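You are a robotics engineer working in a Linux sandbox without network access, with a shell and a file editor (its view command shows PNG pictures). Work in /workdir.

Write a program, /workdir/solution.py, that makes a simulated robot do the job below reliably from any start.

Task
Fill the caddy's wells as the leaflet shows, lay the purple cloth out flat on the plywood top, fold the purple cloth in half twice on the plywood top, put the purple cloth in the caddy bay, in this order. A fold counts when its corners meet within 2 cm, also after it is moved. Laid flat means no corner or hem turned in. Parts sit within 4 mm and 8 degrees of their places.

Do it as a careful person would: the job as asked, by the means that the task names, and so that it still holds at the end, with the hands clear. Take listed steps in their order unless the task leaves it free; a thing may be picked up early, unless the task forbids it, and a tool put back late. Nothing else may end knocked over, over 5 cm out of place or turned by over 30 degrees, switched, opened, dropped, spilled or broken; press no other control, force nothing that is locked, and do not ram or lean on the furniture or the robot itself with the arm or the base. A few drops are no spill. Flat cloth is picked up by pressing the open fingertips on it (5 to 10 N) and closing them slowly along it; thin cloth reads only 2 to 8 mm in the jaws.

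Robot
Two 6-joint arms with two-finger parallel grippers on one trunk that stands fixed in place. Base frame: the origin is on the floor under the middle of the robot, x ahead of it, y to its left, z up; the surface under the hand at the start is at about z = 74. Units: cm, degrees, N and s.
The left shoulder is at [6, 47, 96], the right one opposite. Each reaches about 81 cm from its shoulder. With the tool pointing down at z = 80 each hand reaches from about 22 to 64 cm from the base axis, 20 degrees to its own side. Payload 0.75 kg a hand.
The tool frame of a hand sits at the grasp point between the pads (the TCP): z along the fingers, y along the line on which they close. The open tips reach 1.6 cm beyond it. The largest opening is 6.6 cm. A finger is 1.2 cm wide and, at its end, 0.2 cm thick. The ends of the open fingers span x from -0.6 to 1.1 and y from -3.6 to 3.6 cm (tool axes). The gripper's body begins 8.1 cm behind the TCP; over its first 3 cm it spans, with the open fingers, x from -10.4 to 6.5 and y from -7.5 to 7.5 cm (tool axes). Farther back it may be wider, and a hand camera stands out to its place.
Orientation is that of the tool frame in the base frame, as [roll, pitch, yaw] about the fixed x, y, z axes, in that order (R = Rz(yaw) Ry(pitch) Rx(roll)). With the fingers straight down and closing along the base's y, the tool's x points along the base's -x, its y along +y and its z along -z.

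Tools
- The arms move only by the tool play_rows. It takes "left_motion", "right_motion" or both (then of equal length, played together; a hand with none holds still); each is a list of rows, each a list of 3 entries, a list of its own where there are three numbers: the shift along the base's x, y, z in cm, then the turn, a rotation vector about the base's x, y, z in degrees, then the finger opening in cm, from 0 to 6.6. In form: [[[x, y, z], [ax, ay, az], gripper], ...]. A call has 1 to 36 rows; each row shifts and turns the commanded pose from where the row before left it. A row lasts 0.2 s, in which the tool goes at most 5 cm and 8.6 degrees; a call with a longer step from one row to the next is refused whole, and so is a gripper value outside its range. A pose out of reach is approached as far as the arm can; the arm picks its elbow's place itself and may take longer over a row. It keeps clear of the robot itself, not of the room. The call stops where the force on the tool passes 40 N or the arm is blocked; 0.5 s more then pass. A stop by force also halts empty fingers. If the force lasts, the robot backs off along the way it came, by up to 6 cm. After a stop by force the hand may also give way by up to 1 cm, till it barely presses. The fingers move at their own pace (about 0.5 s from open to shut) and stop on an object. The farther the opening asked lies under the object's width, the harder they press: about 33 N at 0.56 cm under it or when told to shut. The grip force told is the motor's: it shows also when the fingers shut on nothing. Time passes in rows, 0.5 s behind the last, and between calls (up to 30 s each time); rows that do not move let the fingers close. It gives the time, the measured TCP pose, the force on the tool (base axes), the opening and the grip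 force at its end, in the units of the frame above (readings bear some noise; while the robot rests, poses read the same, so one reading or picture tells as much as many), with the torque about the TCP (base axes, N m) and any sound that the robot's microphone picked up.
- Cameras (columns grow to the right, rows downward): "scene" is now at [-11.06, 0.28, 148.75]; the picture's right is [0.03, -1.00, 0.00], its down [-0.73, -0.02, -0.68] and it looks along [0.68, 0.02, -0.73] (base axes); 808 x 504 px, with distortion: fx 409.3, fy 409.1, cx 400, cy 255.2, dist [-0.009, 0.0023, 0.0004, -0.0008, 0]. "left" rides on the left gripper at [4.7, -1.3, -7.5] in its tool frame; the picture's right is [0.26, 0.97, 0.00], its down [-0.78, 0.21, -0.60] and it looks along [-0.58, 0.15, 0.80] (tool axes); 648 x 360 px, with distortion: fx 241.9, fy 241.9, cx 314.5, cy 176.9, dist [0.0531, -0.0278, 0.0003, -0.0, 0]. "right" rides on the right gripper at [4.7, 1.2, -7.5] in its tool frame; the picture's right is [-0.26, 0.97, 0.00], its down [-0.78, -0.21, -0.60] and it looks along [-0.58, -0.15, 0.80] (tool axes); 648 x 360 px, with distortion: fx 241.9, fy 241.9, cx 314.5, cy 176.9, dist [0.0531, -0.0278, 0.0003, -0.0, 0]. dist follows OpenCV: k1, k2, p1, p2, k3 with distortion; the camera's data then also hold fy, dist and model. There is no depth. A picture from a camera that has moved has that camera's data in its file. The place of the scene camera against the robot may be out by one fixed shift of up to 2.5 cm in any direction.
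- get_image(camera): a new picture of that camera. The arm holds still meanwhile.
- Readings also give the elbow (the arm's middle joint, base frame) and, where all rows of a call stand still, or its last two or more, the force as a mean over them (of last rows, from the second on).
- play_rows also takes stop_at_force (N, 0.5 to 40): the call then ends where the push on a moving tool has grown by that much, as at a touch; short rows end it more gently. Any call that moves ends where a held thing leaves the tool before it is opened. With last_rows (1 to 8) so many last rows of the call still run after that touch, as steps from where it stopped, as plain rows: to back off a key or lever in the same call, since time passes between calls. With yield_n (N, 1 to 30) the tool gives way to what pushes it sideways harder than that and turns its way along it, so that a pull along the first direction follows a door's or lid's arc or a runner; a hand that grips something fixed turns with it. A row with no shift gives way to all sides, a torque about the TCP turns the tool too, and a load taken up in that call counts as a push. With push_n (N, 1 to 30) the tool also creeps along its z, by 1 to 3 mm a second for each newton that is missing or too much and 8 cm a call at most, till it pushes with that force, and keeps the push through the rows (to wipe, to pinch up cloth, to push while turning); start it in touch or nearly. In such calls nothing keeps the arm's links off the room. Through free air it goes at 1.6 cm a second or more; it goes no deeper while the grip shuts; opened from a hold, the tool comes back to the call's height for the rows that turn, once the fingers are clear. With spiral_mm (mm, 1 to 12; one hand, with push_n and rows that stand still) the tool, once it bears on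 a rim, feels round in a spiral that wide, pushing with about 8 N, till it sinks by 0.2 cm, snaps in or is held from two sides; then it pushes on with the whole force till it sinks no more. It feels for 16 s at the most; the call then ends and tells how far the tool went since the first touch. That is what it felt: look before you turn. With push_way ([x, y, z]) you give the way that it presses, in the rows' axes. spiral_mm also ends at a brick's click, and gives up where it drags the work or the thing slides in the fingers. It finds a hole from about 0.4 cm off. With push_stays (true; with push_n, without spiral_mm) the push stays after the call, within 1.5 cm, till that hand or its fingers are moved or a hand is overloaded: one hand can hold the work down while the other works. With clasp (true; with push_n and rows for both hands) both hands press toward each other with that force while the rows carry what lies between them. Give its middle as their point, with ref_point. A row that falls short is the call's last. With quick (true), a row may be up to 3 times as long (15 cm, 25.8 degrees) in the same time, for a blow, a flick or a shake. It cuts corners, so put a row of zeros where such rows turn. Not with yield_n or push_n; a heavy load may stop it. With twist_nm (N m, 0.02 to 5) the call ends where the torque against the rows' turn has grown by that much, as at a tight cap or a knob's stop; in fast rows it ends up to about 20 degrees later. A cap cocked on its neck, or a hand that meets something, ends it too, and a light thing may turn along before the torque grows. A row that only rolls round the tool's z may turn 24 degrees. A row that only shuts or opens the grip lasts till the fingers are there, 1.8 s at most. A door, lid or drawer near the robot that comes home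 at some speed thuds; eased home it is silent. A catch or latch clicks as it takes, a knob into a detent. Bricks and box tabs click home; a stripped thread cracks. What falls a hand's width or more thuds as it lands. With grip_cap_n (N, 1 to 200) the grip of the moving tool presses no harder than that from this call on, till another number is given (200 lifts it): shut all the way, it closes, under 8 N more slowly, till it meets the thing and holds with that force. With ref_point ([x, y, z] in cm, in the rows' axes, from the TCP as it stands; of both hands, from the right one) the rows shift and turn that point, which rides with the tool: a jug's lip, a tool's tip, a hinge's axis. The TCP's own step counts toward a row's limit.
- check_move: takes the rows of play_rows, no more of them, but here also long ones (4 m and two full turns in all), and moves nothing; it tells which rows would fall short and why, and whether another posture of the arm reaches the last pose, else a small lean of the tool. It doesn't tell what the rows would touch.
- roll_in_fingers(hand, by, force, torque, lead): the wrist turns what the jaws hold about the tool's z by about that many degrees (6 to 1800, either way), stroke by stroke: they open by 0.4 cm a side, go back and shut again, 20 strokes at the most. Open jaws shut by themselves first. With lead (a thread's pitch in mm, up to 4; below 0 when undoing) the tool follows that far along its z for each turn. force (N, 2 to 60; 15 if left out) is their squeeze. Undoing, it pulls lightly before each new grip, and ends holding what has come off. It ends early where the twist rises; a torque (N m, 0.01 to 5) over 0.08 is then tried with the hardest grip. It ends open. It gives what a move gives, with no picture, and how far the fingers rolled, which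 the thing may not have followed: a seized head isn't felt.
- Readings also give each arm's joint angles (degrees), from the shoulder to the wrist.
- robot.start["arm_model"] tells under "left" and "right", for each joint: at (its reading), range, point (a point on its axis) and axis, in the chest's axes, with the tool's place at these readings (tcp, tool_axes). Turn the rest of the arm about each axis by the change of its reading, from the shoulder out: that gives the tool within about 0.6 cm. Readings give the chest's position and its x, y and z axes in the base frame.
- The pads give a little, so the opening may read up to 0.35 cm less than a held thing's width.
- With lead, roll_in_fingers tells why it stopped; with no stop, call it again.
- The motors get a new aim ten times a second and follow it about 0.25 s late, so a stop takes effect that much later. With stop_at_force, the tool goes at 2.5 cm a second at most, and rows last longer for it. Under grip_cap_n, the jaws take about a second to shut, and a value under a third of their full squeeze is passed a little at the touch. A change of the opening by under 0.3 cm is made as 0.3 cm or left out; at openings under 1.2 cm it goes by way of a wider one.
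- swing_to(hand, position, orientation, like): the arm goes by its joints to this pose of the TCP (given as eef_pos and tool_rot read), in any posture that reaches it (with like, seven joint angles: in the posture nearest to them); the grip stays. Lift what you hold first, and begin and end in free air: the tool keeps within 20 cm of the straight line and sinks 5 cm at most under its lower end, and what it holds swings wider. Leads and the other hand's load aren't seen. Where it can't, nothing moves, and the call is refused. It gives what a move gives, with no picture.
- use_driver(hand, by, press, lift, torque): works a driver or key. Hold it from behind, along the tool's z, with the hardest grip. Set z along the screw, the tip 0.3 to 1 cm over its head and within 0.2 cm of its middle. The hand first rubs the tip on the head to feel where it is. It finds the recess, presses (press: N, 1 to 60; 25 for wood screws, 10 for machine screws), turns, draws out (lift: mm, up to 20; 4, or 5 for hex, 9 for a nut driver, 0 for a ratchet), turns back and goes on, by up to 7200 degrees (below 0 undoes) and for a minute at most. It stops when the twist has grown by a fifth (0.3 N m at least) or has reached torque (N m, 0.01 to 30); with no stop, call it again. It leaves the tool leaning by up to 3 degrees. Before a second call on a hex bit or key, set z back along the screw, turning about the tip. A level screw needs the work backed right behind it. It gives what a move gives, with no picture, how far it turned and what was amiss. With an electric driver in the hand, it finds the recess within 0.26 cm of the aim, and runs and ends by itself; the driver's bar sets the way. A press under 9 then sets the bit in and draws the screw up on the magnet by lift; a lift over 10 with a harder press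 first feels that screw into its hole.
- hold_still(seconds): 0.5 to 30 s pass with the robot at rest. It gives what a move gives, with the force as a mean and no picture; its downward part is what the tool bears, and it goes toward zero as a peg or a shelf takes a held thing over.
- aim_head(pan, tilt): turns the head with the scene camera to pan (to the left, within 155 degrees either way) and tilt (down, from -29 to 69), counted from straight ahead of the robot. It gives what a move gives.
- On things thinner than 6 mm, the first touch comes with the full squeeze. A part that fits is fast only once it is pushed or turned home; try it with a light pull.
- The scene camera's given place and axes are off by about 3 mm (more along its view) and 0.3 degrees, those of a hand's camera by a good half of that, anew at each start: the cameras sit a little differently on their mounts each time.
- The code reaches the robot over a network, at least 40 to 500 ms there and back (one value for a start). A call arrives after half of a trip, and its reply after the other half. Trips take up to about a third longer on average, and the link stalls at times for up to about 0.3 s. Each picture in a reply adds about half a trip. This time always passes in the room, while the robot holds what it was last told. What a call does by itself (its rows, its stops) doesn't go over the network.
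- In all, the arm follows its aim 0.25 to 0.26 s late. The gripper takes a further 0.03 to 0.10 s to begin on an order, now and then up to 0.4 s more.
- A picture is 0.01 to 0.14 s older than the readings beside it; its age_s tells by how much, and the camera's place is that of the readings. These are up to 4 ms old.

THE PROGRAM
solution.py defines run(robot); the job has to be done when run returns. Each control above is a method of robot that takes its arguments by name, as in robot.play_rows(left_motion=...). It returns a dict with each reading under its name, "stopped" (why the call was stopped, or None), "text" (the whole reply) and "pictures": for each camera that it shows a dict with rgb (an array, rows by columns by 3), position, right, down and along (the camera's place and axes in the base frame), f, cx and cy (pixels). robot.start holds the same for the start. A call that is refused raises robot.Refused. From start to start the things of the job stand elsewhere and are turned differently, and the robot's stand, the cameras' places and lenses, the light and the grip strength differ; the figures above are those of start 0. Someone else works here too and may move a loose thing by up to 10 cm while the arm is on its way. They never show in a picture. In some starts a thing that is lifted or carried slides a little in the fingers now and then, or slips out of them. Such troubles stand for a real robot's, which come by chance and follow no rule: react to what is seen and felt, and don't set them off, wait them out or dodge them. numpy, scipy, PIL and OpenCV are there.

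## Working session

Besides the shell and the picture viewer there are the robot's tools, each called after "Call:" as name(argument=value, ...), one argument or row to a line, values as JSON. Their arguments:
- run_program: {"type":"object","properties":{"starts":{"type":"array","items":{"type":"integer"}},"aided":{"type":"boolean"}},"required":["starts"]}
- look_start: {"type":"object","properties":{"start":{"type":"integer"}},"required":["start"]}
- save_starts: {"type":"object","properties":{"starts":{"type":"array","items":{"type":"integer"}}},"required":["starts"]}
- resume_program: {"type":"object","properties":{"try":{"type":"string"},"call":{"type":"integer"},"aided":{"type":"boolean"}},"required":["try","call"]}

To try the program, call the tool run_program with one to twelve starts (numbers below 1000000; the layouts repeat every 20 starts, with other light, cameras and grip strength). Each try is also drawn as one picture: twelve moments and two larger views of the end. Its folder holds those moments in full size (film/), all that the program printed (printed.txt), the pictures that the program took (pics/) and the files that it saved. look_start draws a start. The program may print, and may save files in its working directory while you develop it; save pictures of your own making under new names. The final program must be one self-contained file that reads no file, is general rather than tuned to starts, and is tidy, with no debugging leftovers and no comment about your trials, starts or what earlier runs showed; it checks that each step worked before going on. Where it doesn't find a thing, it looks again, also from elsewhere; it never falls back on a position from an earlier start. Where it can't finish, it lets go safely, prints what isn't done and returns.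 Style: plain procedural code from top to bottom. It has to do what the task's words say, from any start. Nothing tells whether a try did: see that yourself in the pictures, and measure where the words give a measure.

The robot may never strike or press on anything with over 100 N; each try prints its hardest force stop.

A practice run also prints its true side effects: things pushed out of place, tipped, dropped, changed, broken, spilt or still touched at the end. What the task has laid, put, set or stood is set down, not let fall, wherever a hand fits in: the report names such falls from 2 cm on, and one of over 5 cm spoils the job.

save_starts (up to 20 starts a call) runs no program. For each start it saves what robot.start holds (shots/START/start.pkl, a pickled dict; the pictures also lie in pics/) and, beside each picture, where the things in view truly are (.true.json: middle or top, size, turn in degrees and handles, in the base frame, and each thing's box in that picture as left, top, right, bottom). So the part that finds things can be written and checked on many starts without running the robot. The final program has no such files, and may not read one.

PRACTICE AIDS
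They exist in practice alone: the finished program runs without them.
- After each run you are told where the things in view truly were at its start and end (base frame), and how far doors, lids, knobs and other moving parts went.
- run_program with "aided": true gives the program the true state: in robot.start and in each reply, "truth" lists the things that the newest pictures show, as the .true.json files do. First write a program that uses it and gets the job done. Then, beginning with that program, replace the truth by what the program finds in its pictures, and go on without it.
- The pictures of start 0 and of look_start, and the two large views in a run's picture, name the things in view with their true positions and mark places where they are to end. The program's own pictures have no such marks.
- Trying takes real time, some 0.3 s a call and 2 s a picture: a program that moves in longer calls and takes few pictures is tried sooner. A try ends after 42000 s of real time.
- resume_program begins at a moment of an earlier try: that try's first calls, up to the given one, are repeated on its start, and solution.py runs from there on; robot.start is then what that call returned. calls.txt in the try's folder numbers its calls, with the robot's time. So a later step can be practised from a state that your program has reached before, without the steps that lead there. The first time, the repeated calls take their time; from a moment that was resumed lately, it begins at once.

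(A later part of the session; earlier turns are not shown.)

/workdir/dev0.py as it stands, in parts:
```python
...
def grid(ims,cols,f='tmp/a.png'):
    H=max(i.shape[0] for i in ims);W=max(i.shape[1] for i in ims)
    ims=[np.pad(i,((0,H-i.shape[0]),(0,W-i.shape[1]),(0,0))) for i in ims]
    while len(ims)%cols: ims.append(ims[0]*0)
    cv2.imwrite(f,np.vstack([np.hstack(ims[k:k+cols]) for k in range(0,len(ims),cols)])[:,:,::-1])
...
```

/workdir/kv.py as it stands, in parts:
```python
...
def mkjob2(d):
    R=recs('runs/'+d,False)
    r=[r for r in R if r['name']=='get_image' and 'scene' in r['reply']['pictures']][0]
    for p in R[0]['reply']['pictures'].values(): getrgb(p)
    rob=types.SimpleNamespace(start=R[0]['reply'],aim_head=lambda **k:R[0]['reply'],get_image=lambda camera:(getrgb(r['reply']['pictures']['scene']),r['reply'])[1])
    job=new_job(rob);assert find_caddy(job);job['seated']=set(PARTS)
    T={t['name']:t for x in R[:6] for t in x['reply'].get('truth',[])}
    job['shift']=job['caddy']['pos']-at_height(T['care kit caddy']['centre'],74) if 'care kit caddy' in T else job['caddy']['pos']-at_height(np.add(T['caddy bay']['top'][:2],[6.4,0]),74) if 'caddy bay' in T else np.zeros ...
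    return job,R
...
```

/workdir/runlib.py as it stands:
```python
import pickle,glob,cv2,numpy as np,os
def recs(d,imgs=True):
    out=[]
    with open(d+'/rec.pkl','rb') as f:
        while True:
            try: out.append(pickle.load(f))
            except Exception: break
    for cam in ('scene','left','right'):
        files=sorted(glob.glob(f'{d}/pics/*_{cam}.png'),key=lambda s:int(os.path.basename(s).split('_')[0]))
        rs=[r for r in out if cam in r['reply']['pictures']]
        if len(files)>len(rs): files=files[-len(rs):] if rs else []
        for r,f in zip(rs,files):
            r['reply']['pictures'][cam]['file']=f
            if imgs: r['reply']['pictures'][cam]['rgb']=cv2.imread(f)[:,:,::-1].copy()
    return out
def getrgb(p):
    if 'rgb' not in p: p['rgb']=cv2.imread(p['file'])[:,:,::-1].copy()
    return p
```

View /workdir/tmp/b.png

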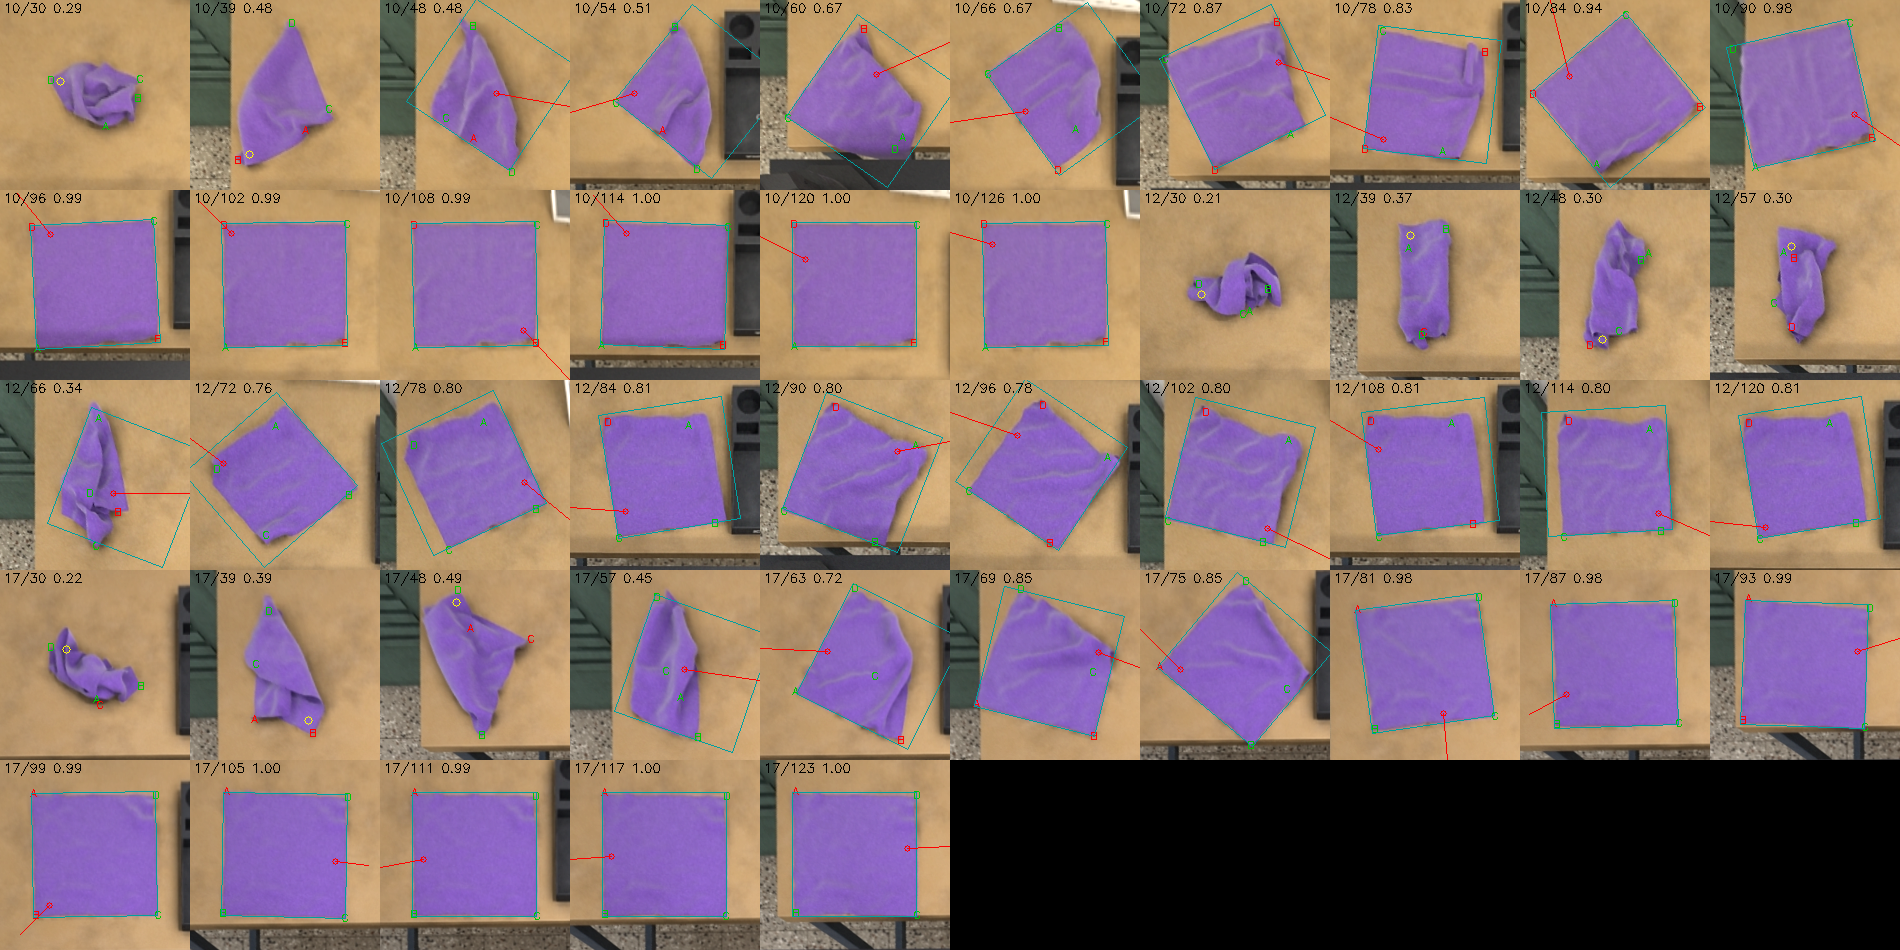

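View /workdir/tmp/a.png

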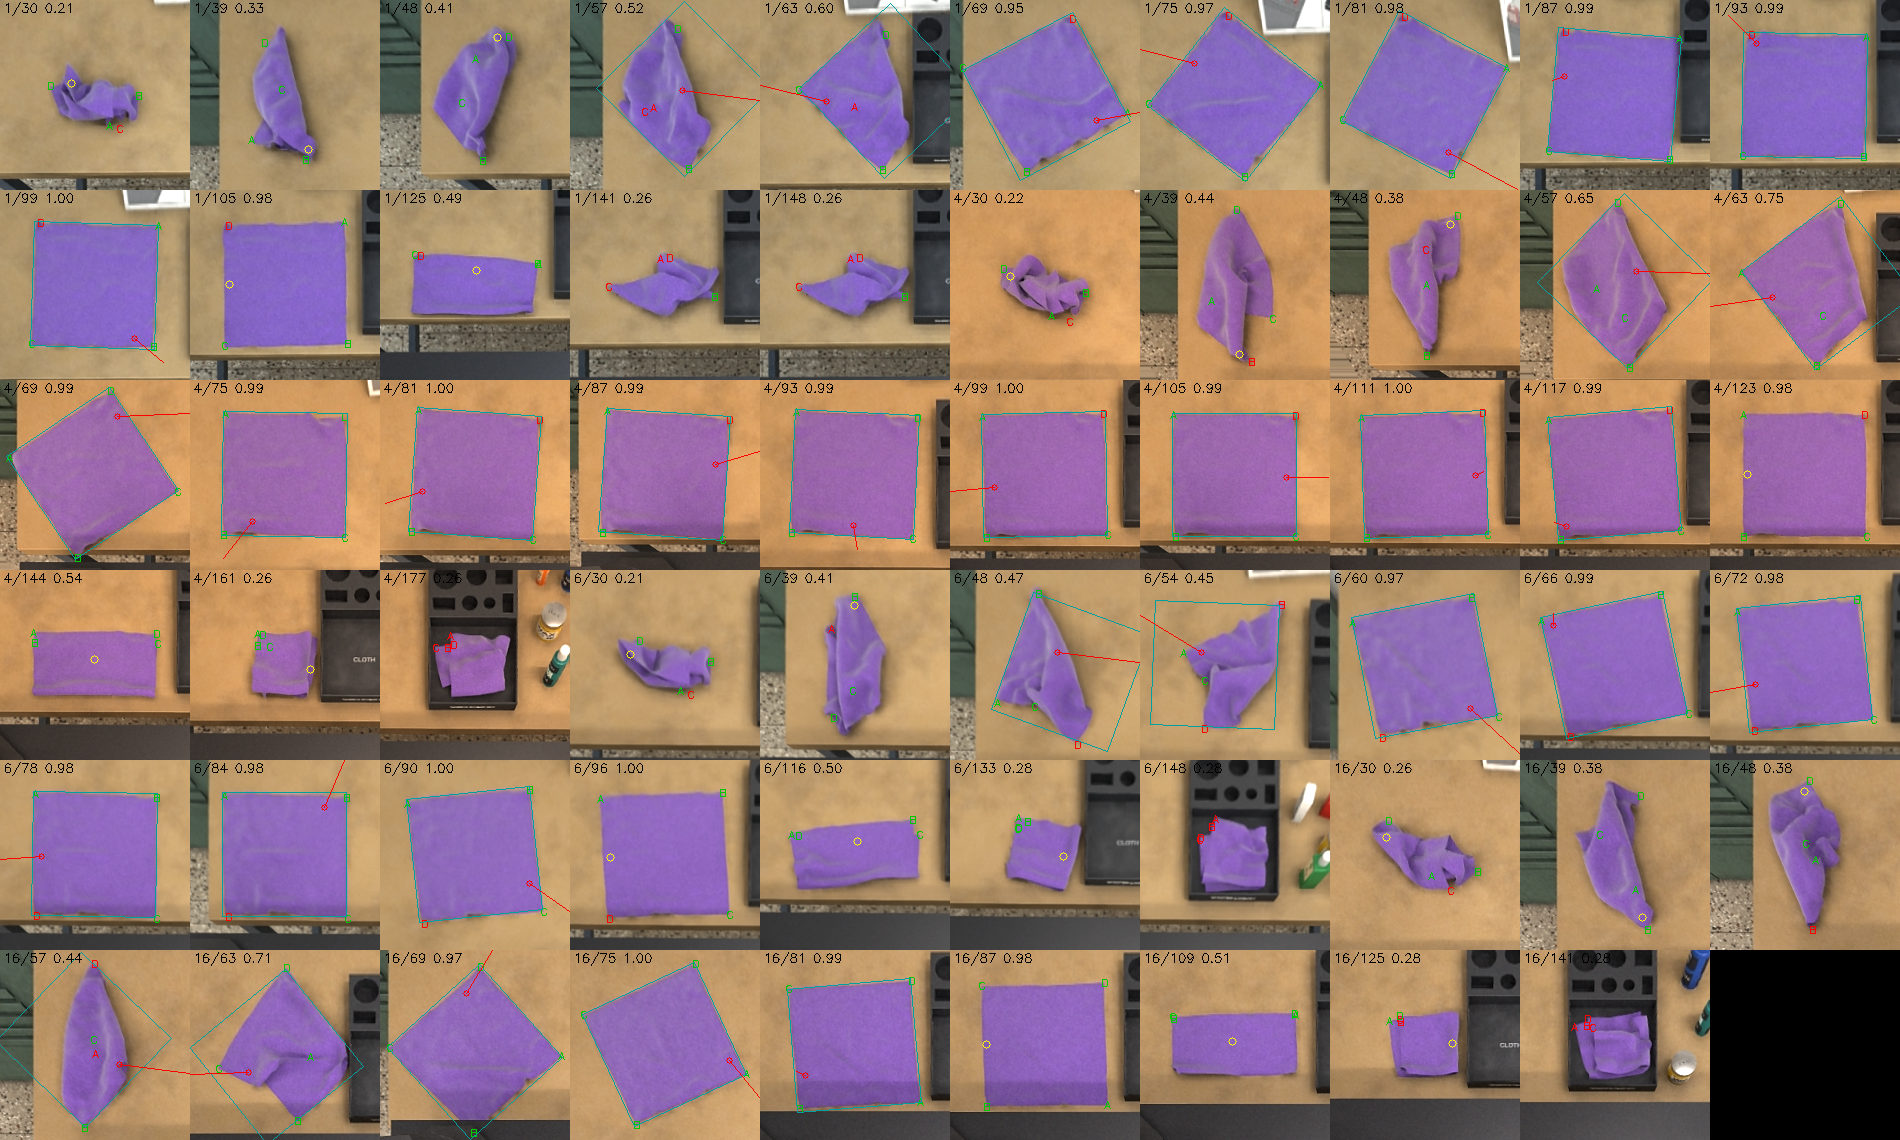

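```bash
cd /workdir && for s in 1 4 6 16; do echo == $s; head -1 runs/025_start$s/log.txt | cut -c17-; sed -n '/FLAT/,$p' runs/025_start$s/log.txt | grep -vE "PEEK|withdrawn|cross" | sed -E 's/np.float64//g; s/array//g; s/^\[([0-9]+) [0-9]+ [0-9]+\]/\1/' | cut -c1-190; done
```

```text
== 1
 {'force1': 12, 'inset2': 4.5, 'open2': 6.0, 'force2': 12, 'inset3': 2.0, 'open3': 4.0, 'force3': 10, 'high3': 9}
105 FLAT (([46.10133405, 19.71289818]), (1.0))
105 GAPS flat [29.4, 29.1, 28.2, 29.7, 41.8, 40.5] [[61.3, 5.2, 74.1], [31.9, 4.6, 74.1], [31.3, 34.3, 74.1], [60.4, 33.4, 75.3]] top 75.3
107 hem right -14.88 15.13 -14.69 width 30.01
109 hem left -15.1 14.88 14.89 width 29.97
109 SPOT right [46.45, 6.83] to corners [14.93, 14.73, 31.38, 30.02]
109 SPOT left [45.75, 33.5] to corners [32.27, 32.04, 14.48, 14.64]
111 touch [[0.07, 0.15, 0.76], [0.16, -0.39, 0.59]]
112 touch [[0.11, 0.06, 0.74], [0.12, -0.15, 0.59]]
113 gathered [([46.13, 33.26, 74.12], 0.24, [-4.9, 1.3, 15.9]), ([46.98, 8.02, 74.79], 0.88, [-0.7, -1.5, 14.9])]
114 GAPS gathered [24.1, 24.5, 28.8, 29.9, 38.8, 37.4] [[58.8, 5.0, 74.1], [34.7, 5.4, 74.1], [34.6, 35.3, 74.1], [59.0, 33.8, 75.3]] top 76.6
115 carried [([45.6, 33.8, 78.7], 0.24), ([46.3, 6.0, 77.0], 0.28)]
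118 GAPS tent [22.9, 22.7, 28.5, 29.6, 37.4, 36.4] [[56.8, 4.4, 74.1], [33.9, 4.6, 74.1], [34.2, 34.2, 74.1], [56.8, 32.9, 75.3]] top 79.8
119 carried [([52.6, 34.8, 85.3], 0.24), ([52.4, 7.2, 83.4], 0.28)]
120 carried [([31.1, 34.9, 74.4], 0.24), ([32.9, 7.6, 74.9], 0.28)]
125 FOLD1 True (([37.42787289, 20.28187083]), -1.1557235717773438, ([14.85376318, 30.06480886]))
125 GAPS fold1 [0.4, 2.0, 28.7, 29.8, 30.2, 28.3] [[42.5, 4.7, 74.1], [42.7, 5.1, 74.1], [44.7, 34.8, 74.2], [44.5, 33.3, 75.5]] top 76.7
127 strip -15.33 14.9 7.11
127 SPOT left [40.03, 20.01] to corners [15.49, 15.13, 15.52, 14.03]
129 touch [[0.37, -0.08, 0.7]]
130 gathered [([40.81, 19.88, 74.2], 0.88, [-6.7, 5.9, 14.2])]
131 GAPS gathered 2 [0.3, 2.9, 23.0, 25.3, 25.6, 22.7] [[44.1, 6.8, 74.1], [44.2, 7.1, 74.1], [46.0, 32.3, 74.2], [46.0, 29.7, 75.4]] top 76.5
132 carried [([43.5, 27.8, 85.0], 0.88)]
133 GAPS hang 2 [25.5, 1.3, 1.9, 25.4, 2.3, 25.2] [[48.1, 33.0, 74.1], [43.7, 7.9, 75.1], [45.8, 33.2, 74.3], [46.6, 32.9, 75.3]] top 86.6
134 carried [([43.3, 4.3, 74.4], 0.88)]
135 GAPS laid 2 [15.2, 16.7, 2.9, 25.5, 14.2, 13.4] [[49.4, 16.1, 74.7], [41.0, 3.5, 74.1], [43.2, 28.9, 74.6], [49.6, 13.6, 76.2]] top 79.0
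139 GAPS fold2 [16.1, 16.5, 2.6, 25.9, 14.3, 14.5] [[49.8, 16.4, 74.4], [40.6, 3.2, 74.2], [43.1, 29.0, 74.4], [50.0, 14.1, 75.5]] top 79.2
141 FOLD2 True (([43.46258515, 15.17976631]), -15.576118469238281, ([14.28553312, 23.57766598]))
141 GAPS fold2 [16.1, 16.5, 2.6, 25.9, 14.3, 14.5] [[49.8, 16.4, 74.4], [40.6, 3.2, 74.2], [43.1, 29.0, 74.4], [50.0, 14.1, 75.5]] top 79.2
141 carrier [((219.4), 'left'), ((26.3), 'right')]
143 square nan 6.8 -7.29
145 GAPS bay [16.1, 16.5, 2.6, 25.9, 14.3, 14.5] [[49.8, 16.4, 74.4], [40.6, 3.2, 74.2], [43.1, 29.0, 74.4], [50.0, 14.1, 75.5]] top 79.2
148 BAY False (([43.43982652, 15.18568993]), -15.570304870605469, ([14.33875341, 23.5790729 ])) [44.39, -9.41]
148 GAPS bay [16.1, 16.5, 2.6, 25.9, 14.3, 14.5] [[49.8, 16.4, 74.4], [40.6, 3.2, 74.2], [43.1, 29.0, 74.4], [50.0, 14.1, 75.5]] top 79.2
== 4
 {'force1': 12, 'inset2': 7.2, 'open2': 6.0, 'force2': 12, 'inset3': 2.0, 'open3': 6.0, 'force3': 10, 'high3': 9}
123 FLAT (([41.56268328, 23.57701834]), (0.0))
123 GAPS flat [29.4, 29.4, 29.4, 29.6, 41.8, 41.5] [[56.0, 38.3, 74.1], [26.6, 38.2, 74.3], [26.6, 8.6, 74.1], [56.0, 8.9, 74.4]] top 74.9
125 hem right -14.99 14.56 -15.01 width 29.54
127 hem left -15.43 14.55 15.02 width 29.98
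127 SPOT right [41.35, 10.3] to corners [31.64, 31.56, 14.8, 14.76]
127 SPOT left [41.13, 37.49] to corners [14.94, 14.5, 32.3, 32.23]
129 touch [[0.12, -0.08, 0.78], [0.15, -0.16, 0.46]]
130 touch [[-0.22, 0.08, 0.65], [0.2, 0.15, 0.93]]
131 touch [[0.01, -0.07, 0.66], [-0.03, -0.16, 0.5]]
132 gathered [([41.46, 37.24, 74.46], 0.93, [-6.7, 1.0, 15.8]), ([41.62, 11.43, 74.62], 0.93, [-8.9, -12.6, 14.4])]
133 GAPS gathered [24.5, 24.1, 29.6, 29.5, 38.7, 37.8] [[54.1, 39.0, 74.1], [29.6, 38.4, 74.2], [29.7, 8.9, 74.1], [53.8, 9.4, 74.3]] top 76.3
134 carried [([41.0, 37.5, 79.0], 0.88), ([41.1, 10.0, 77.2], 0.26)]
137 GAPS tent [22.5, 23.7, 29.5, 29.4, 37.8, 37.1] [[53.1, 38.7, 74.1], [30.6, 38.2, 74.2], [30.0, 8.8, 74.1], [53.7, 9.2, 74.2]] top 80.0
138 carried [([51.3, 38.4, 85.0], 0.88), ([51.3, 11.1, 83.5], 0.26)]
139 carried [([30.2, 38.8, 74.6], 0.89), ([31.6, 11.4, 74.7], 0.26)]
140 STOPPED ['left', 'right'] out of reach [(([30.2, 39.4, 76.2]), ([-2.7,  1.2,  2.8])), (([31.4, 11.1, 76.5]), ([-1.7, -2.2,  1. ]))]
144 FOLD1 True (([36.48318969, 24.88008565]), -1.3326416015625, ([15.93516206, 29.98521747]))
144 GAPS fold1 [2.3, 2.5, 29.7, 29.8, 30.0, 29.7] [[43.9, 39.6, 74.1], [41.6, 39.5, 74.1], [41.2, 9.7, 74.3], [43.7, 9.9, 74.3]] top 75.4
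146 strip -14.99 15.2 7.82
146 SPOT left [37.1, 24.97] to corners [16.17, 15.24, 15.8, 16.45]
148 touch [[-0.01, 0.21, 0.45]]
149 touch [[-0.01, -0.05, 0.5]]
150 gathered [([37.52, 24.85, 74.54], 0.45, [-3.1, 3.2, 16.8])]
151 GAPS gathered 2 [2.1, 3.1, 23.8, 25.4, 25.6, 23.8] [[44.5, 36.6, 74.1], [42.4, 36.5, 74.1], [41.9, 11.1, 74.3], [44.5, 12.8, 74.3]] top 76.5
152 carried [([38.2, 31.8, 84.8], 0.43)]
153 GAPS hang 2 [3.0, 2.2, 2.8, 3.0, 3.0, 4.6] [[44.8, 35.0, 74.1], [42.2, 36.5, 74.2], [42.2, 33.5, 74.1], [44.1, 32.3, 74.1]] top 86.2
154 carried [([38.2, 8.2, 74.7], 0.44)]
155 GAPS laid 2 [3.0, 3.3, 1.0, 2.9, 4.0, 3.0] [[45.7, 19.8, 74.1], [42.8, 20.1, 74.6], [42.6, 17.3, 74.1], [45.5, 18.8, 74.2]] top 77.2
159 GAPS fold2 [3.0, 3.4, 1.2, 3.0, 4.4, 3.0] [[45.9, 20.2, 74.1], [42.9, 20.3, 74.3], [42.6, 17.3, 74.1], [45.6, 19.0, 74.2]] top 77.0
161 FOLD2 True (([38.48893508, 13.76750751]), -1.6259307861328125, ([15.8524126 , 15.64980815]))
161 GAPS fold2 [3.0, 3.4, 1.2, 3.0, 4.4, 3.0] [[45.9, 20.2, 74.1], [42.9, 20.3, 74.3], [42.6, 17.3, 74.1], [45.6, 19.0, 74.2]] top 77.0
161 carrier [((10.2), 'left'), ((23.8), 'right')]
163 square -9.0 7.35 -7.87
165 touch [[-0.15, 0.0, 0.75]]
166 gathered [([37.29, 7.5, 74.73], 0.78, [-0.7, -0.2, 13.5])]
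167 GAPS gathered 3 [3.4, 3.4, 0.2, 2.6, 3.5, 3.2] [[45.9, 17.2, 74.2], [43.1, 19.1, 74.6], [42.5, 16.6, 74.1], [45.8, 17.4, 74.1]] top 78.8
168 carried [([39.6, -12.1, 75.7], 0.34)]
169 GAPS laid 3 [3.6, 4.2, 2.6, 3.1, 5.9, 1.2] [[47.3, -2.2, 74.5], [44.3, -0.2, 74.9], [44.3, 2.9, 74.5], [44.9, -1.2, 74.8]] top 77.8
173 GAPS bay [3.1, 4.4, 2.4, 2.9, 4.7, 1.7] [[47.2, -0.4, 74.5], [44.2, 0.4, 74.9], [44.3, 3.3, 74.5], [44.9, -1.1, 74.6]] top 78.7
177 BAY True (([40.0608386 , -5.97206635]), -0.12206268310546875, ([16.18944504, 19.23344842])) [39.54, -5.54]
177 GAPS bay [3.1, 4.4, 2.4, 2.9, 4.7, 1.7] [[47.2, -0.4, 74.5], [44.2, 0.4, 74.9], [44.3, 3.3, 74.5], [44.9, -1.1, 74.6]] top 78.7
== 6
 {'force1': 12, 'inset2': 4.5, 'open2': 6.0, 'force2': 12, 'inset3': 2.0, 'open3': 4.0, 'force3': 10, 'high3': 9}
96 FLAT (([41.4453015 , 11.39484761]), (3.0))
96 GAPS flat [29.5, 29.1, 29.1, 29.7, 42.1, 40.9] [[55.1, 26.9, 74.1], [56.6, -2.6, 74.1], [27.0, -4.4, 74.1], [26.1, 24.7, 74.7]] top 74.8
98 hem right -15.05 14.53 -14.79 width 29.58
100 hem left -14.86 14.98 14.83 width 29.84
100 SPOT right [41.91, -2.29] to corners [32.03, 14.65, 15.09, 31.31]
100 SPOT left [40.79, 25.11] to corners [14.38, 31.87, 32.58, 14.74]
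102 touch [[-0.05, 0.3, 0.65], [0.28, 0.0, 1.03]]
103 touch [[-0.09, -0.23, 0.64], [0.06, -0.09, 0.99]]
104 gathered [([40.73, 24.54, 74.23], 0.33, [-5.9, 3.7, 15.6]), ([41.99, -1.72, 74.54], 0.27, [-1.5, 0.7, 14.8])]
105 GAPS gathered [29.8, 29.4, 23.1, 24.4, 38.4, 37.4] [[51.8, 27.8, 74.1], [55.2, -1.8, 74.1], [31.0, -4.5, 74.1], [28.9, 24.8, 74.7]] top 76.5
106 carried [([40.5, 25.1, 78.9], 0.33), ([41.9, -2.2, 78.5], 0.27)]
109 GAPS tent [29.5, 29.3, 19.8, 23.1, 37.0, 35.8] [[50.3, 27.8, 74.1], [54.1, -1.5, 74.1], [31.1, -3.8, 74.1], [30.6, 25.5, 74.7]] top 80.3
110 carried [([50.7, 25.9, 85.4], 0.33), ([50.6, -1.3, 84.4], 0.27)]
111 carried [([29.2, 26.2, 74.7], 0.33), ([30.1, -1.1, 74.8], 0.26)]
116 FOLD1 True (([35.45928484, 12.69130394]), 6.068944454193115, ([15.0028474 , 30.77610214]))
116 GAPS fold1 [29.7, 29.5, 1.7, 4.1, 31.2, 28.1] [[40.3, 28.4, 74.1], [43.9, -1.1, 74.1], [40.2, -2.8, 74.1], [39.9, 26.7, 74.1]] top 75.8
118 strip -15.74 15.33 7.33
118 SPOT left [38.3, 12.79] to corners [15.74, 14.95, 15.69, 14.01]
120 touch [[0.09, 0.39, 0.52]]
121 touch [[-0.15, -0.04, 0.5]]
122 gathered [([38.41, 12.32, 74.3], 0.85, [-2.8, 2.9, 14.6])]
123 GAPS gathered 2 [23.8, 24.9, 1.4, 3.8, 25.9, 22.9] [[42.6, 25.1, 74.1], [44.6, 1.4, 74.1], [41.5, -0.8, 74.2], [41.6, 24.1, 74.1]] top 76.2
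124 carried [([37.4, 18.0, 84.6], 0.76)]
125 GAPS hang 2 [6.7, 2.6, 3.1, 2.7, 4.5, 5.3] [[43.9, 23.1, 74.1], [41.2, 17.0, 74.1], [40.9, 19.7, 74.1], [40.9, 22.3, 74.1]] top 85.9
126 carried [([38.1, -5.4, 74.8], 0.76)]
127 GAPS laid 2 [2.1, 0.4, 2.2, 2.9, 2.6, 2.6] [[45.1, 6.9, 74.1], [44.2, 5.0, 74.2], [42.5, 7.4, 74.1], [42.9, 7.2, 74.1]] top 76.7
131 GAPS fold2 [2.2, 0.5, 2.3, 3.0, 2.7, 2.6] [[45.2, 7.0, 74.1], [44.3, 5.0, 74.2], [42.5, 7.4, 74.1], [42.9, 7.2, 74.2]] top 76.5
133 FOLD2 True (([36.72996368,  1.0644699 ]), -13.13812255859375, ([16.34202341, 16.11128025]))
133 GAPS fold2 [2.2, 0.5, 2.3, 3.0, 2.7, 2.6] [[45.2, 7.0, 74.1], [44.3, 5.0, 74.2], [42.5, 7.4, 74.1], [42.9, 7.2, 74.2]] top 76.5
133 carrier [((228.4), 'left'), ((2.6), 'right')]
135 square -8.36 7.77 -7.63
137 touch [[0.31, 0.18, 0.67]]
138 gathered [([35.64, -3.79, 74.76], 0.65, [2.8, 5.1, 12.7])]
139 GAPS gathered 3 [1.6, 0.5, 2.7, 3.1, 3.2, 2.7] [[45.4, 6.3, 74.1], [44.3, 5.1, 74.3], [42.5, 7.6, 74.1], [42.9, 7.4, 74.2]] top 77.4
140 carried [([39.2, -25.4, 75.3], 0.18)]
141 GAPS laid 3 [2.5, 0.5, 6.1, 4.1, 6.5, 3.7] [[48.7, -15.4, 74.5], [46.7, -14.0, 75.0], [43.6, -11.3, 74.5], [44.1, -11.4, 74.5]] top 76.5
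145 GAPS bay [2.3, 0.5, 6.0, 4.3, 6.5, 3.8] [[48.7, -15.5, 74.5], [46.7, -14.4, 74.8], [43.6, -11.5, 74.5], [44.1, -11.7, 74.6]] top 76.6
148 BAY True (([ 40.03707535, -19.92618445]), 2.1275124549865723, ([18.65146968, 17.49425312])) [39.06, -19.21]
148 GAPS bay [2.3, 0.5, 6.0, 4.3, 6.5, 3.8] [[48.7, -15.5, 74.5], [46.7, -14.4, 74.8], [43.6, -11.5, 74.5], [44.1, -11.7, 74.6]] top 76.6
== 16
6 {'force1': 16, 'inset2': 7.2, 'open2': 6.0, 'force2': 20, 'inset3': 2.0, 'open3': 4.0, 'force3': 16, 'high3': 9}
87 FLAT (([37.2471968 , 24.88240363]), (2.0))
87 GAPS flat [29.4, 29.6, 29.6, 29.3, 41.9, 41.5] [[23.0, 9.5, 74.1], [22.5, 38.9, 74.1], [51.8, 40.0, 74.1], [52.6, 10.4, 74.1]] top 74.6
89 hem right -14.75 14.99 -14.91 width 29.75
91 hem left -14.48 15.14 15.08 width 29.61
91 SPOT right [37.83, 11.64] to corners [14.96, 31.22, 31.59, 14.86]
91 SPOT left [37.09, 38.86] to corners [32.59, 14.56, 14.78, 32.46]
93 touch [[0.1, 0.19, 0.8], [0.38, -0.43, 0.66]]
94 touch [[-0.16, -0.03, 0.65], [0.05, -0.03, 0.75]]
95 touch [[-0.18, 0.03, 0.7], [0.05, -0.03, 0.67]]
96 touch [[0.32, -0.01, 0.75], [0.1, 0.1, 0.52]]
97 gathered [([37.59, 38.79, 74.3], 0.28, [-6.3, 0.7, 20.2]), ([37.99, 13.41, 74.42], 0.3, [-4.0, -4.9, 18.2])]
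98 GAPS gathered [29.7, 29.8, 23.1, 23.6, 38.4, 37.2] [[26.1, 10.0, 74.1], [25.6, 39.7, 74.1], [49.2, 40.7, 74.1], [49.2, 10.9, 74.1]] top 76.9
99 carried [([36.9, 39.0, 78.8], 0.28), ([37.6, 11.4, 77.0], 0.28)]
102 GAPS tent [29.3, 29.8, 22.2, 19.8, 36.6, 35.9] [[26.4, 10.1, 74.1], [26.8, 39.4, 74.1], [46.6, 40.6, 74.1], [48.6, 10.9, 74.1]] top 80.7
103 carried [([51.2, 39.9, 84.8], 0.28), ([51.1, 12.4, 82.9], 0.28)]
104 carried [([30.1, 40.2, 74.4], 0.28), ([31.7, 12.7, 74.5], 0.28)]
109 FOLD1 True (([35.67195084, 25.37157897]), -0.00334930419921875, ([15.35208613, 30.41105464]))
109 GAPS fold1 [29.5, 29.7, 0.5, 0.6, 29.9, 29.3] [[42.8, 10.6, 74.1], [41.9, 40.1, 74.1], [42.3, 40.5, 74.2], [43.2, 10.8, 74.2]] top 75.6
111 strip -15.03 15.38 7.57
111 SPOT left [36.05, 25.54] to corners [16.45, 15.66, 16.18, 16.44]
113 touch [[-0.2, -0.03, 0.67]]
114 gathered [([36.44, 25.84, 74.35], 0.88, [-7.7, 7.8, 25.1])]
115 GAPS gathered 2 [25.9, 25.6, 0.8, 0.6, 26.3, 25.2] [[43.1, 12.1, 74.1], [42.0, 38.0, 74.1], [42.4, 38.4, 74.2], [43.3, 12.8, 74.3]] top 78.0
116 carried [([34.0, 32.6, 84.6], 0.38)]
117 GAPS hang 2 [4.8, 5.7, 0.7, 0.8, 5.1, 5.4] [[39.8, 32.0, 74.1], [40.1, 36.8, 74.2], [40.9, 37.0, 74.1], [40.1, 31.4, 74.1]] top 85.9
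118 carried [([34.3, 8.7, 74.5], 0.38)]
119 GAPS laid 2 [2.9, 1.0, 2.9, 0.5, 2.7, 1.4] [[40.1, 23.7, 74.1], [40.0, 20.8, 74.5], [40.4, 21.1, 74.6], [41.3, 21.1, 74.1]] top 76.5
123 GAPS fold2 [2.8, 1.1, 2.9, 0.5, 2.7, 1.5] [[40.1, 24.5, 74.1], [40.0, 21.7, 74.5], [40.4, 21.9, 74.6], [41.4, 21.9, 74.1]] top 76.2
125 FOLD2 True (([34.17053704, 15.50733444]), 4.981444835662842, ([15.42039571, 17.01506548]))
125 GAPS fold2 [2.8, 1.1, 2.9, 0.5, 2.7, 1.5] [[40.1, 24.5, 74.1], [40.0, 21.7, 74.5], [40.4, 21.9, 74.6], [41.4, 21.9, 74.1]] top 76.2
125 carrier [((8.0), 'left'), ((19.4), 'right')]
127 square -8.38 7.26 -8.25
129 touch [[0.19, 0.19, 0.92]]
130 STOPPED ['left'] stopped in row 8 (left hand): the held thing left the tool; the commanded pose is now the  [(([34.6,  8.4, 76.1]), ([0.5, 0.1, 2.1]))]
131 gathered [([34.56, 9.01, 74.52], 0.2, [5.2, -7.5, 0.8])]
132 GAPS gathered 3 [2.9, 1.3, 3.0, 1.1, 3.7, 1.5] [[40.0, 24.5, 74.1], [40.0, 21.6, 74.6], [40.8, 20.9, 74.6], [41.4, 21.9, 74.1]] top 77.6
133 carried [([34.6, -11.6, 76.8], 0.2)]
134 GAPS laid 3 [2.8, 2.5, 3.7, 1.7, 4.3, 1.7] [[39.7, 4.0, 74.5], [39.9, 1.3, 75.0], [39.3, -0.3, 75.0], [41.5, 0.8, 74.5]] top 78.1
138 GAPS bay [2.8, 2.6, 3.6, 1.7, 4.3, 1.7] [[39.6, 4.0, 74.5], [39.9, 1.3, 75.0], [39.3, -0.3, 75.0], [41.5, 0.9, 74.5]] top 77.9
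141 BAY True (([34.90977436, -6.03779838]), 7.039980888366699, ([16.0679829 , 19.02875934])) [34.23, -4.93]
141 GAPS bay [2.8, 2.6, 3.6, 1.7, 4.3, 1.7] [[39.6, 4.0, 74.5], [39.9, 1.3, 75.0], [39.3, -0.3, 75.0], [41.5, 0.9, 74.5]] top 77.9
```

```bash
cd /workdir && cat > rv.py <<'E'
# rv.py cols scale RUNDIR:rec[@x0,y0,x1,y1] ... : raw pictures of given records
from dev0 import *
cols,sc=int(sys.argv[1]),float(sys.argv[2]);out=[];C={}
for a in sys.argv[3:]:
    a,*crop=a.split('@');d,ii=a.split(':')
    R=C.setdefault(d,None) or recs('runs/'+d,False);C[d]=R
    for i in ii.split(','):
        for c,p in R[int(i)]['reply']['pictures'].items():
            im=getrgb(p)['rgb']
            if crop: x0,y0,x1,y1=map(int,crop[0].split(','));im=im[y0:y1,x0:x1]
            im=cv2.resize(im,None,fx=sc,fy=sc,interpolation=cv2.INTER_CUBIC);im=np.clip(im*(170/max(np.percentile(im.mean(2),90),1)),0,255).astype(np.uint8)
            cv2.putText(im,'%s/%s %s'%(d[9:],i,c),(3,12),0,.45,(255,255,0),1);out.append(im)
grid(out,cols)
E
python3 rv.py 3 1.0 025_start4:135,136,146 025_start6:107,108,118 025_start16:100,101,111 025_start16:123,127,138
```

```text
(no output)
```

View /workdir/tmp/a.png

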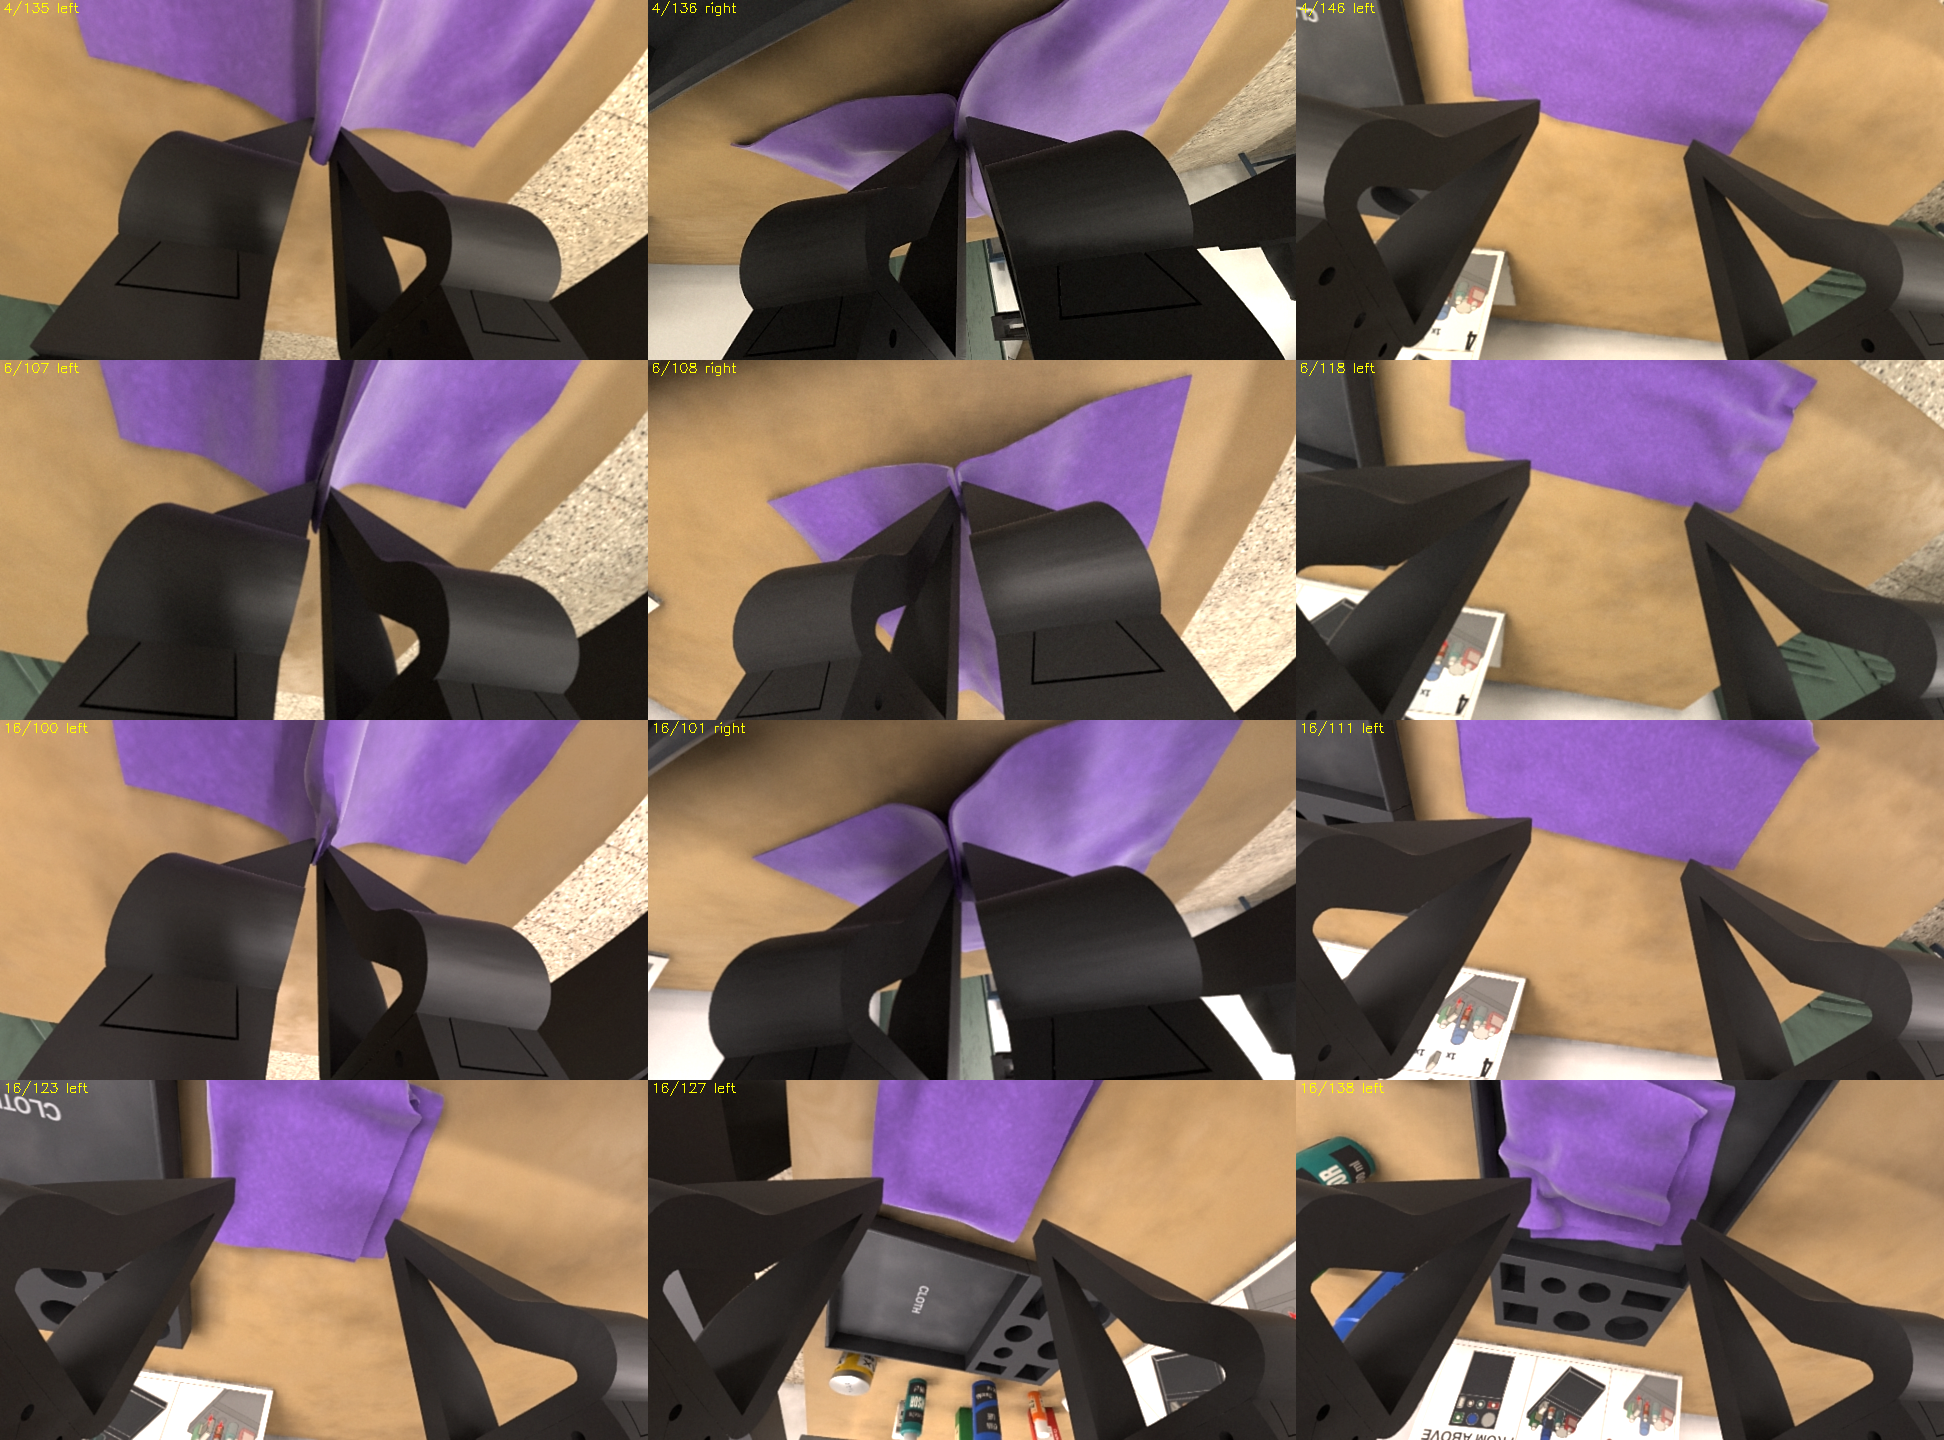

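```bash
cd /workdir && cut -c1-260 runs/019_start1/log.txt | head -40; echo; cut -c1-260 runs/020_start1/log.txt | grep -E "GATHER|PEEK|GAPS|tent|hang|laid|over|in " | head -20
```

```text
[2 211 64] level pinch right [46.7, 5.19] 25.78 (83.75639005177675, 32)
[2 211 64] level pinch left [45.86, 32.54] 1.89 (-88.24360994822325, 0)
[3 215 73] off [array([-0.3, -0.3, -0.4]), array([0.2, 0.1, 0.6])]
[4 218 86] pressed [(array([0.6, 0.3, 0.1]), array([-8.5, -9.8, 14.8])), (array([0.2, 0. , 0.1]), array([-8.6,  3.5, 31. ]))]
[6 225 177] GATHER 1.6 [[2.8, -0.1], [2.8, 0.1], [-2.1, 0.2], [-2.6, -0.1]] [(0.49, array([ 4.4,  5.4, 10.4]), array([0.5, 0.8, 0.1])), (0.8, array([-8.7,  3.2, 26.8]), array([ 0.5, -0.4,  0. ]))]
[8 233 268] PEEK spread L [47.1, 32.3, 74.2] 5.95 R [47.7, 5.7, 74.8] 5.98 [[34.2, 2.8, 74.5], [31.7, 32.2, 74.1], [59.3, 34.7, 74.1], [61.8, 5.8, 74.7]]
[8 233 268] level pinch right [47.95, 5.33] 64.42 (86.90187989136831, 32)
[8 233 268] level pinch left [45.62, 32.49] 1.79 (-85.09812010863169, 0)
[9 235 283] off [array([-0.5, -0.5, -2.3]), array([-0.4,  0.2, -0.9])]
[10 237 295] pressed [(array([0.5, 0.3, 0.8]), array([-8.9, -8.9,  4.6])), (array([ 0.3, -0.1,  0.1]), array([ 1.2,  0.9, 11.4]))]
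[12 240 335] GATHER 1.0 [[-0.6, 1.1], [2.7, 1.5], [-1.4, 0.5], [0.1, 0.3]] [(0.0, array([-16.1, -14.9,   4.5]), array([0.5, 0.4, 0.8])), (0.84, array([-7. ,  2.2,  7.7]), array([ 0.3, -0.2,  0.1]))]
[14 244 350] PEEK spread L [46.1, 32.3, 74.2] 5.98 R [48.5, 5.7, 75.3] 5.98 [[32.6, 2.8, 74.5], [30.9, 32.0, 74.1], [58.4, 34.6, 74.1], [61.6, 5.5, 74.7]]
[14 244 350] level pinch right [47.05, 5.18] 41.87 (86.80430582833651, 32)
[14 244 350] level pinch left [44.77, 32.34] 1.78 (-85.19569417166349, 0)
[15 245 356] off [array([ 0.3,  0.1, -0.1]), array([ 0.1,  0.1, -0.2])]
[16 247 363] pressed [(array([0.3, 0.1, 0.2]), array([-13., -13.,   7.])), (array([ 0.4, -0.2,  0.1]), array([-2.9,  2.5, 18. ]))]
[18 260 462] GATHER 1.6 [[2.5, -0.3], [1.8, 0.2], [-1.7, 0.6], [-0.8, 0.3]] [(0.21, array([1.7, 1. , 2.1]), array([0.4, 0.2, 0.1])), (0.28, array([-6.9,  2.9, 15. ]), array([ 0.5, -0.4,  0.1]))]
[19 262 477] travel [[7], [37]] 0.28 0.21 None
[22 262 483] PEEK tent L [44.7, 32.1, 79.2] 0.28 R [47.3, 4.9, 78.9] 0.21 [[35.7, 2.7, 74.5], [33.7, 32.3, 74.1], [54.4, 35.3, 74.1], [59.0, 6.0, 74.7]]
[23 265 506] travel [[7, 5, 7], [48, 33, 34]] 0.28 0.21 None
[26 265 512] PEEK hang L [52.6, 32.8, 86.1] 0.28 R [55.1, 6.1, 87.3] 0.21 [[55.4, 4.8, 74.1], [53.0, 33.5, 74.1], [53.6, 34.5, 74.4], [58.2, 5.9, 74.6]]
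[27 269 544] travel [[12, 15, 10], [41, 24, 19]] 0.28 0.21 None
[30 269 552] PEEK laid L [31.3, 31.1, 77.4] 0.28 R [33.8, 3.8, 77.2] 0.21 [[45.7, 3.6, 74.1], [42.7, 33.1, 74.1], [41.7, 34.2, 74.1], [46.0, 4.8, 74.8]]
[31 271 563] travel [[8], [16]] 0.28 0.21 None
[33 274 590] travel [[9, 11, 15], [20, 25, 33]] 1.99 2.03 None
[37 276 596] PEEK left L [29.1, 31.1, 84.4] 6.61 R [32.0, 3.6, 84.5] 6.58 [[45.5, 3.6, 74.1], [42.7, 33.1, 74.1], [41.7, 34.2, 74.1], [45.9, 4.8, 74.8]]
[40 281 608] SEE fold1 open 0.52 area 0.5 top 76.0 [[45.5, 3.6, 74.1], [42.7, 33.1, 74.1], [41.7, 34.2, 74.1], [45.9, 4.8, 74.8]] sides [1.4, 29.6, 1.5, 29.7]

[6 296 662] GATHER 1.1 [[-0.1, 1.4], [0.4, -1.9], [0.3, -2.1], [0.0, 2.0]] [(0.77, array([-2.3,  3.4, 23.4]), array([ 0.5, -0.3,  0.1]))]
[9 298 691] PEEK tent L [36.4, 18.5, 78.2] 0.28 R [30.4, -24.6, 101.1] 6.58 [[45.4, 7.9, 74.1], [43.6, 30.3, 74.1], [42.7, 31.3, 74.1], [45.7, 9.9, 74.9]]
[12 302 731] PEEK hang L [41.8, 27.7, 85.7] 0.28 R [30.4, -24.6, 101.1] 6.58 [[48.7, 27.7, 74.1], [48.3, 28.0, 74.1], [48.9, 29.6, 74.1], [49.2, 24.4, 74.5]]
[15 306 777] PEEK laid L [44.5, 3.9, 75.0] 0.32 R [30.4, -24.6, 101.2] 6.58 [[49.3, 17.9, 74.1], [49.2, 18.1, 74.3], [49.3, 18.5, 74.5], [50.3, 15.4, 74.1]]
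[19 319 850] GAPS fold2 [2.8, 0.4, 0.4, 3.4, 0.8, 3.1] [[49.3, 18.0, 74.1], [49.3, 18.3, 74.3], [49.4, 18.7, 74.4], [50.3, 15.4, 74.1]]
[27 341 1020] GATHER 1.5 [[0.0, -0.6], [0.1, -0.6], [0.0, -0.4], [0.0, -0.4]] [(0.77, array([ 5.7,  5.7, 12.5]), array([0.6, 0.7, 0.3]))]
[30 344 1069] PEEK over L [27.4, 57.9, 104.2] 6.61 R [44.3, -7.4, 79.7] 0.63 [[49.9, 4.6, 76.4], [50.2, 4.6, 76.6], [49.9, 5.6, 76.3], [51.0, 2.0, 76.9]]
[33 346 1115] PEEK in L [27.4, 57.9, 104.2] 6.61 R [44.6, -15.9, 76.5] 0.63 [[49.6, -3.3, 74.5], [49.8, -3.2, 74.6], [49.5, -2.2, 74.7], [51.2, -6.4, 74.5]]
[37 356 1182] PEEK left L [27.4, 57.9, 104.2] 6.61 R [44.2, -16.3, 85.1] 6.61 [[49.6, -3.1, 74.5], [49.8, -3.1, 74.7], [49.5, -2.2, 74.6], [51.2, -6.2, 74.5]]
[39 360 1190] PEEK end L [27.4, 57.9, 104.2] 6.61 R [27.6, -61.3, 104.9] 6.61 [[49.6, -3.1, 74.5], [49.8, -3.1, 74.7], [49.5, -2.2, 74.6], [51.2, -6.2, 74.5]]
[39 360 1190] GAPS bay [3.5, 1.0, 0.3, 4.3, 0.9, 3.4] [[49.6, -3.1, 74.5], [49.8, -3.1, 74.7], [49.5, -2.2, 74.6], [51.2, -6.2, 74.5]]
```

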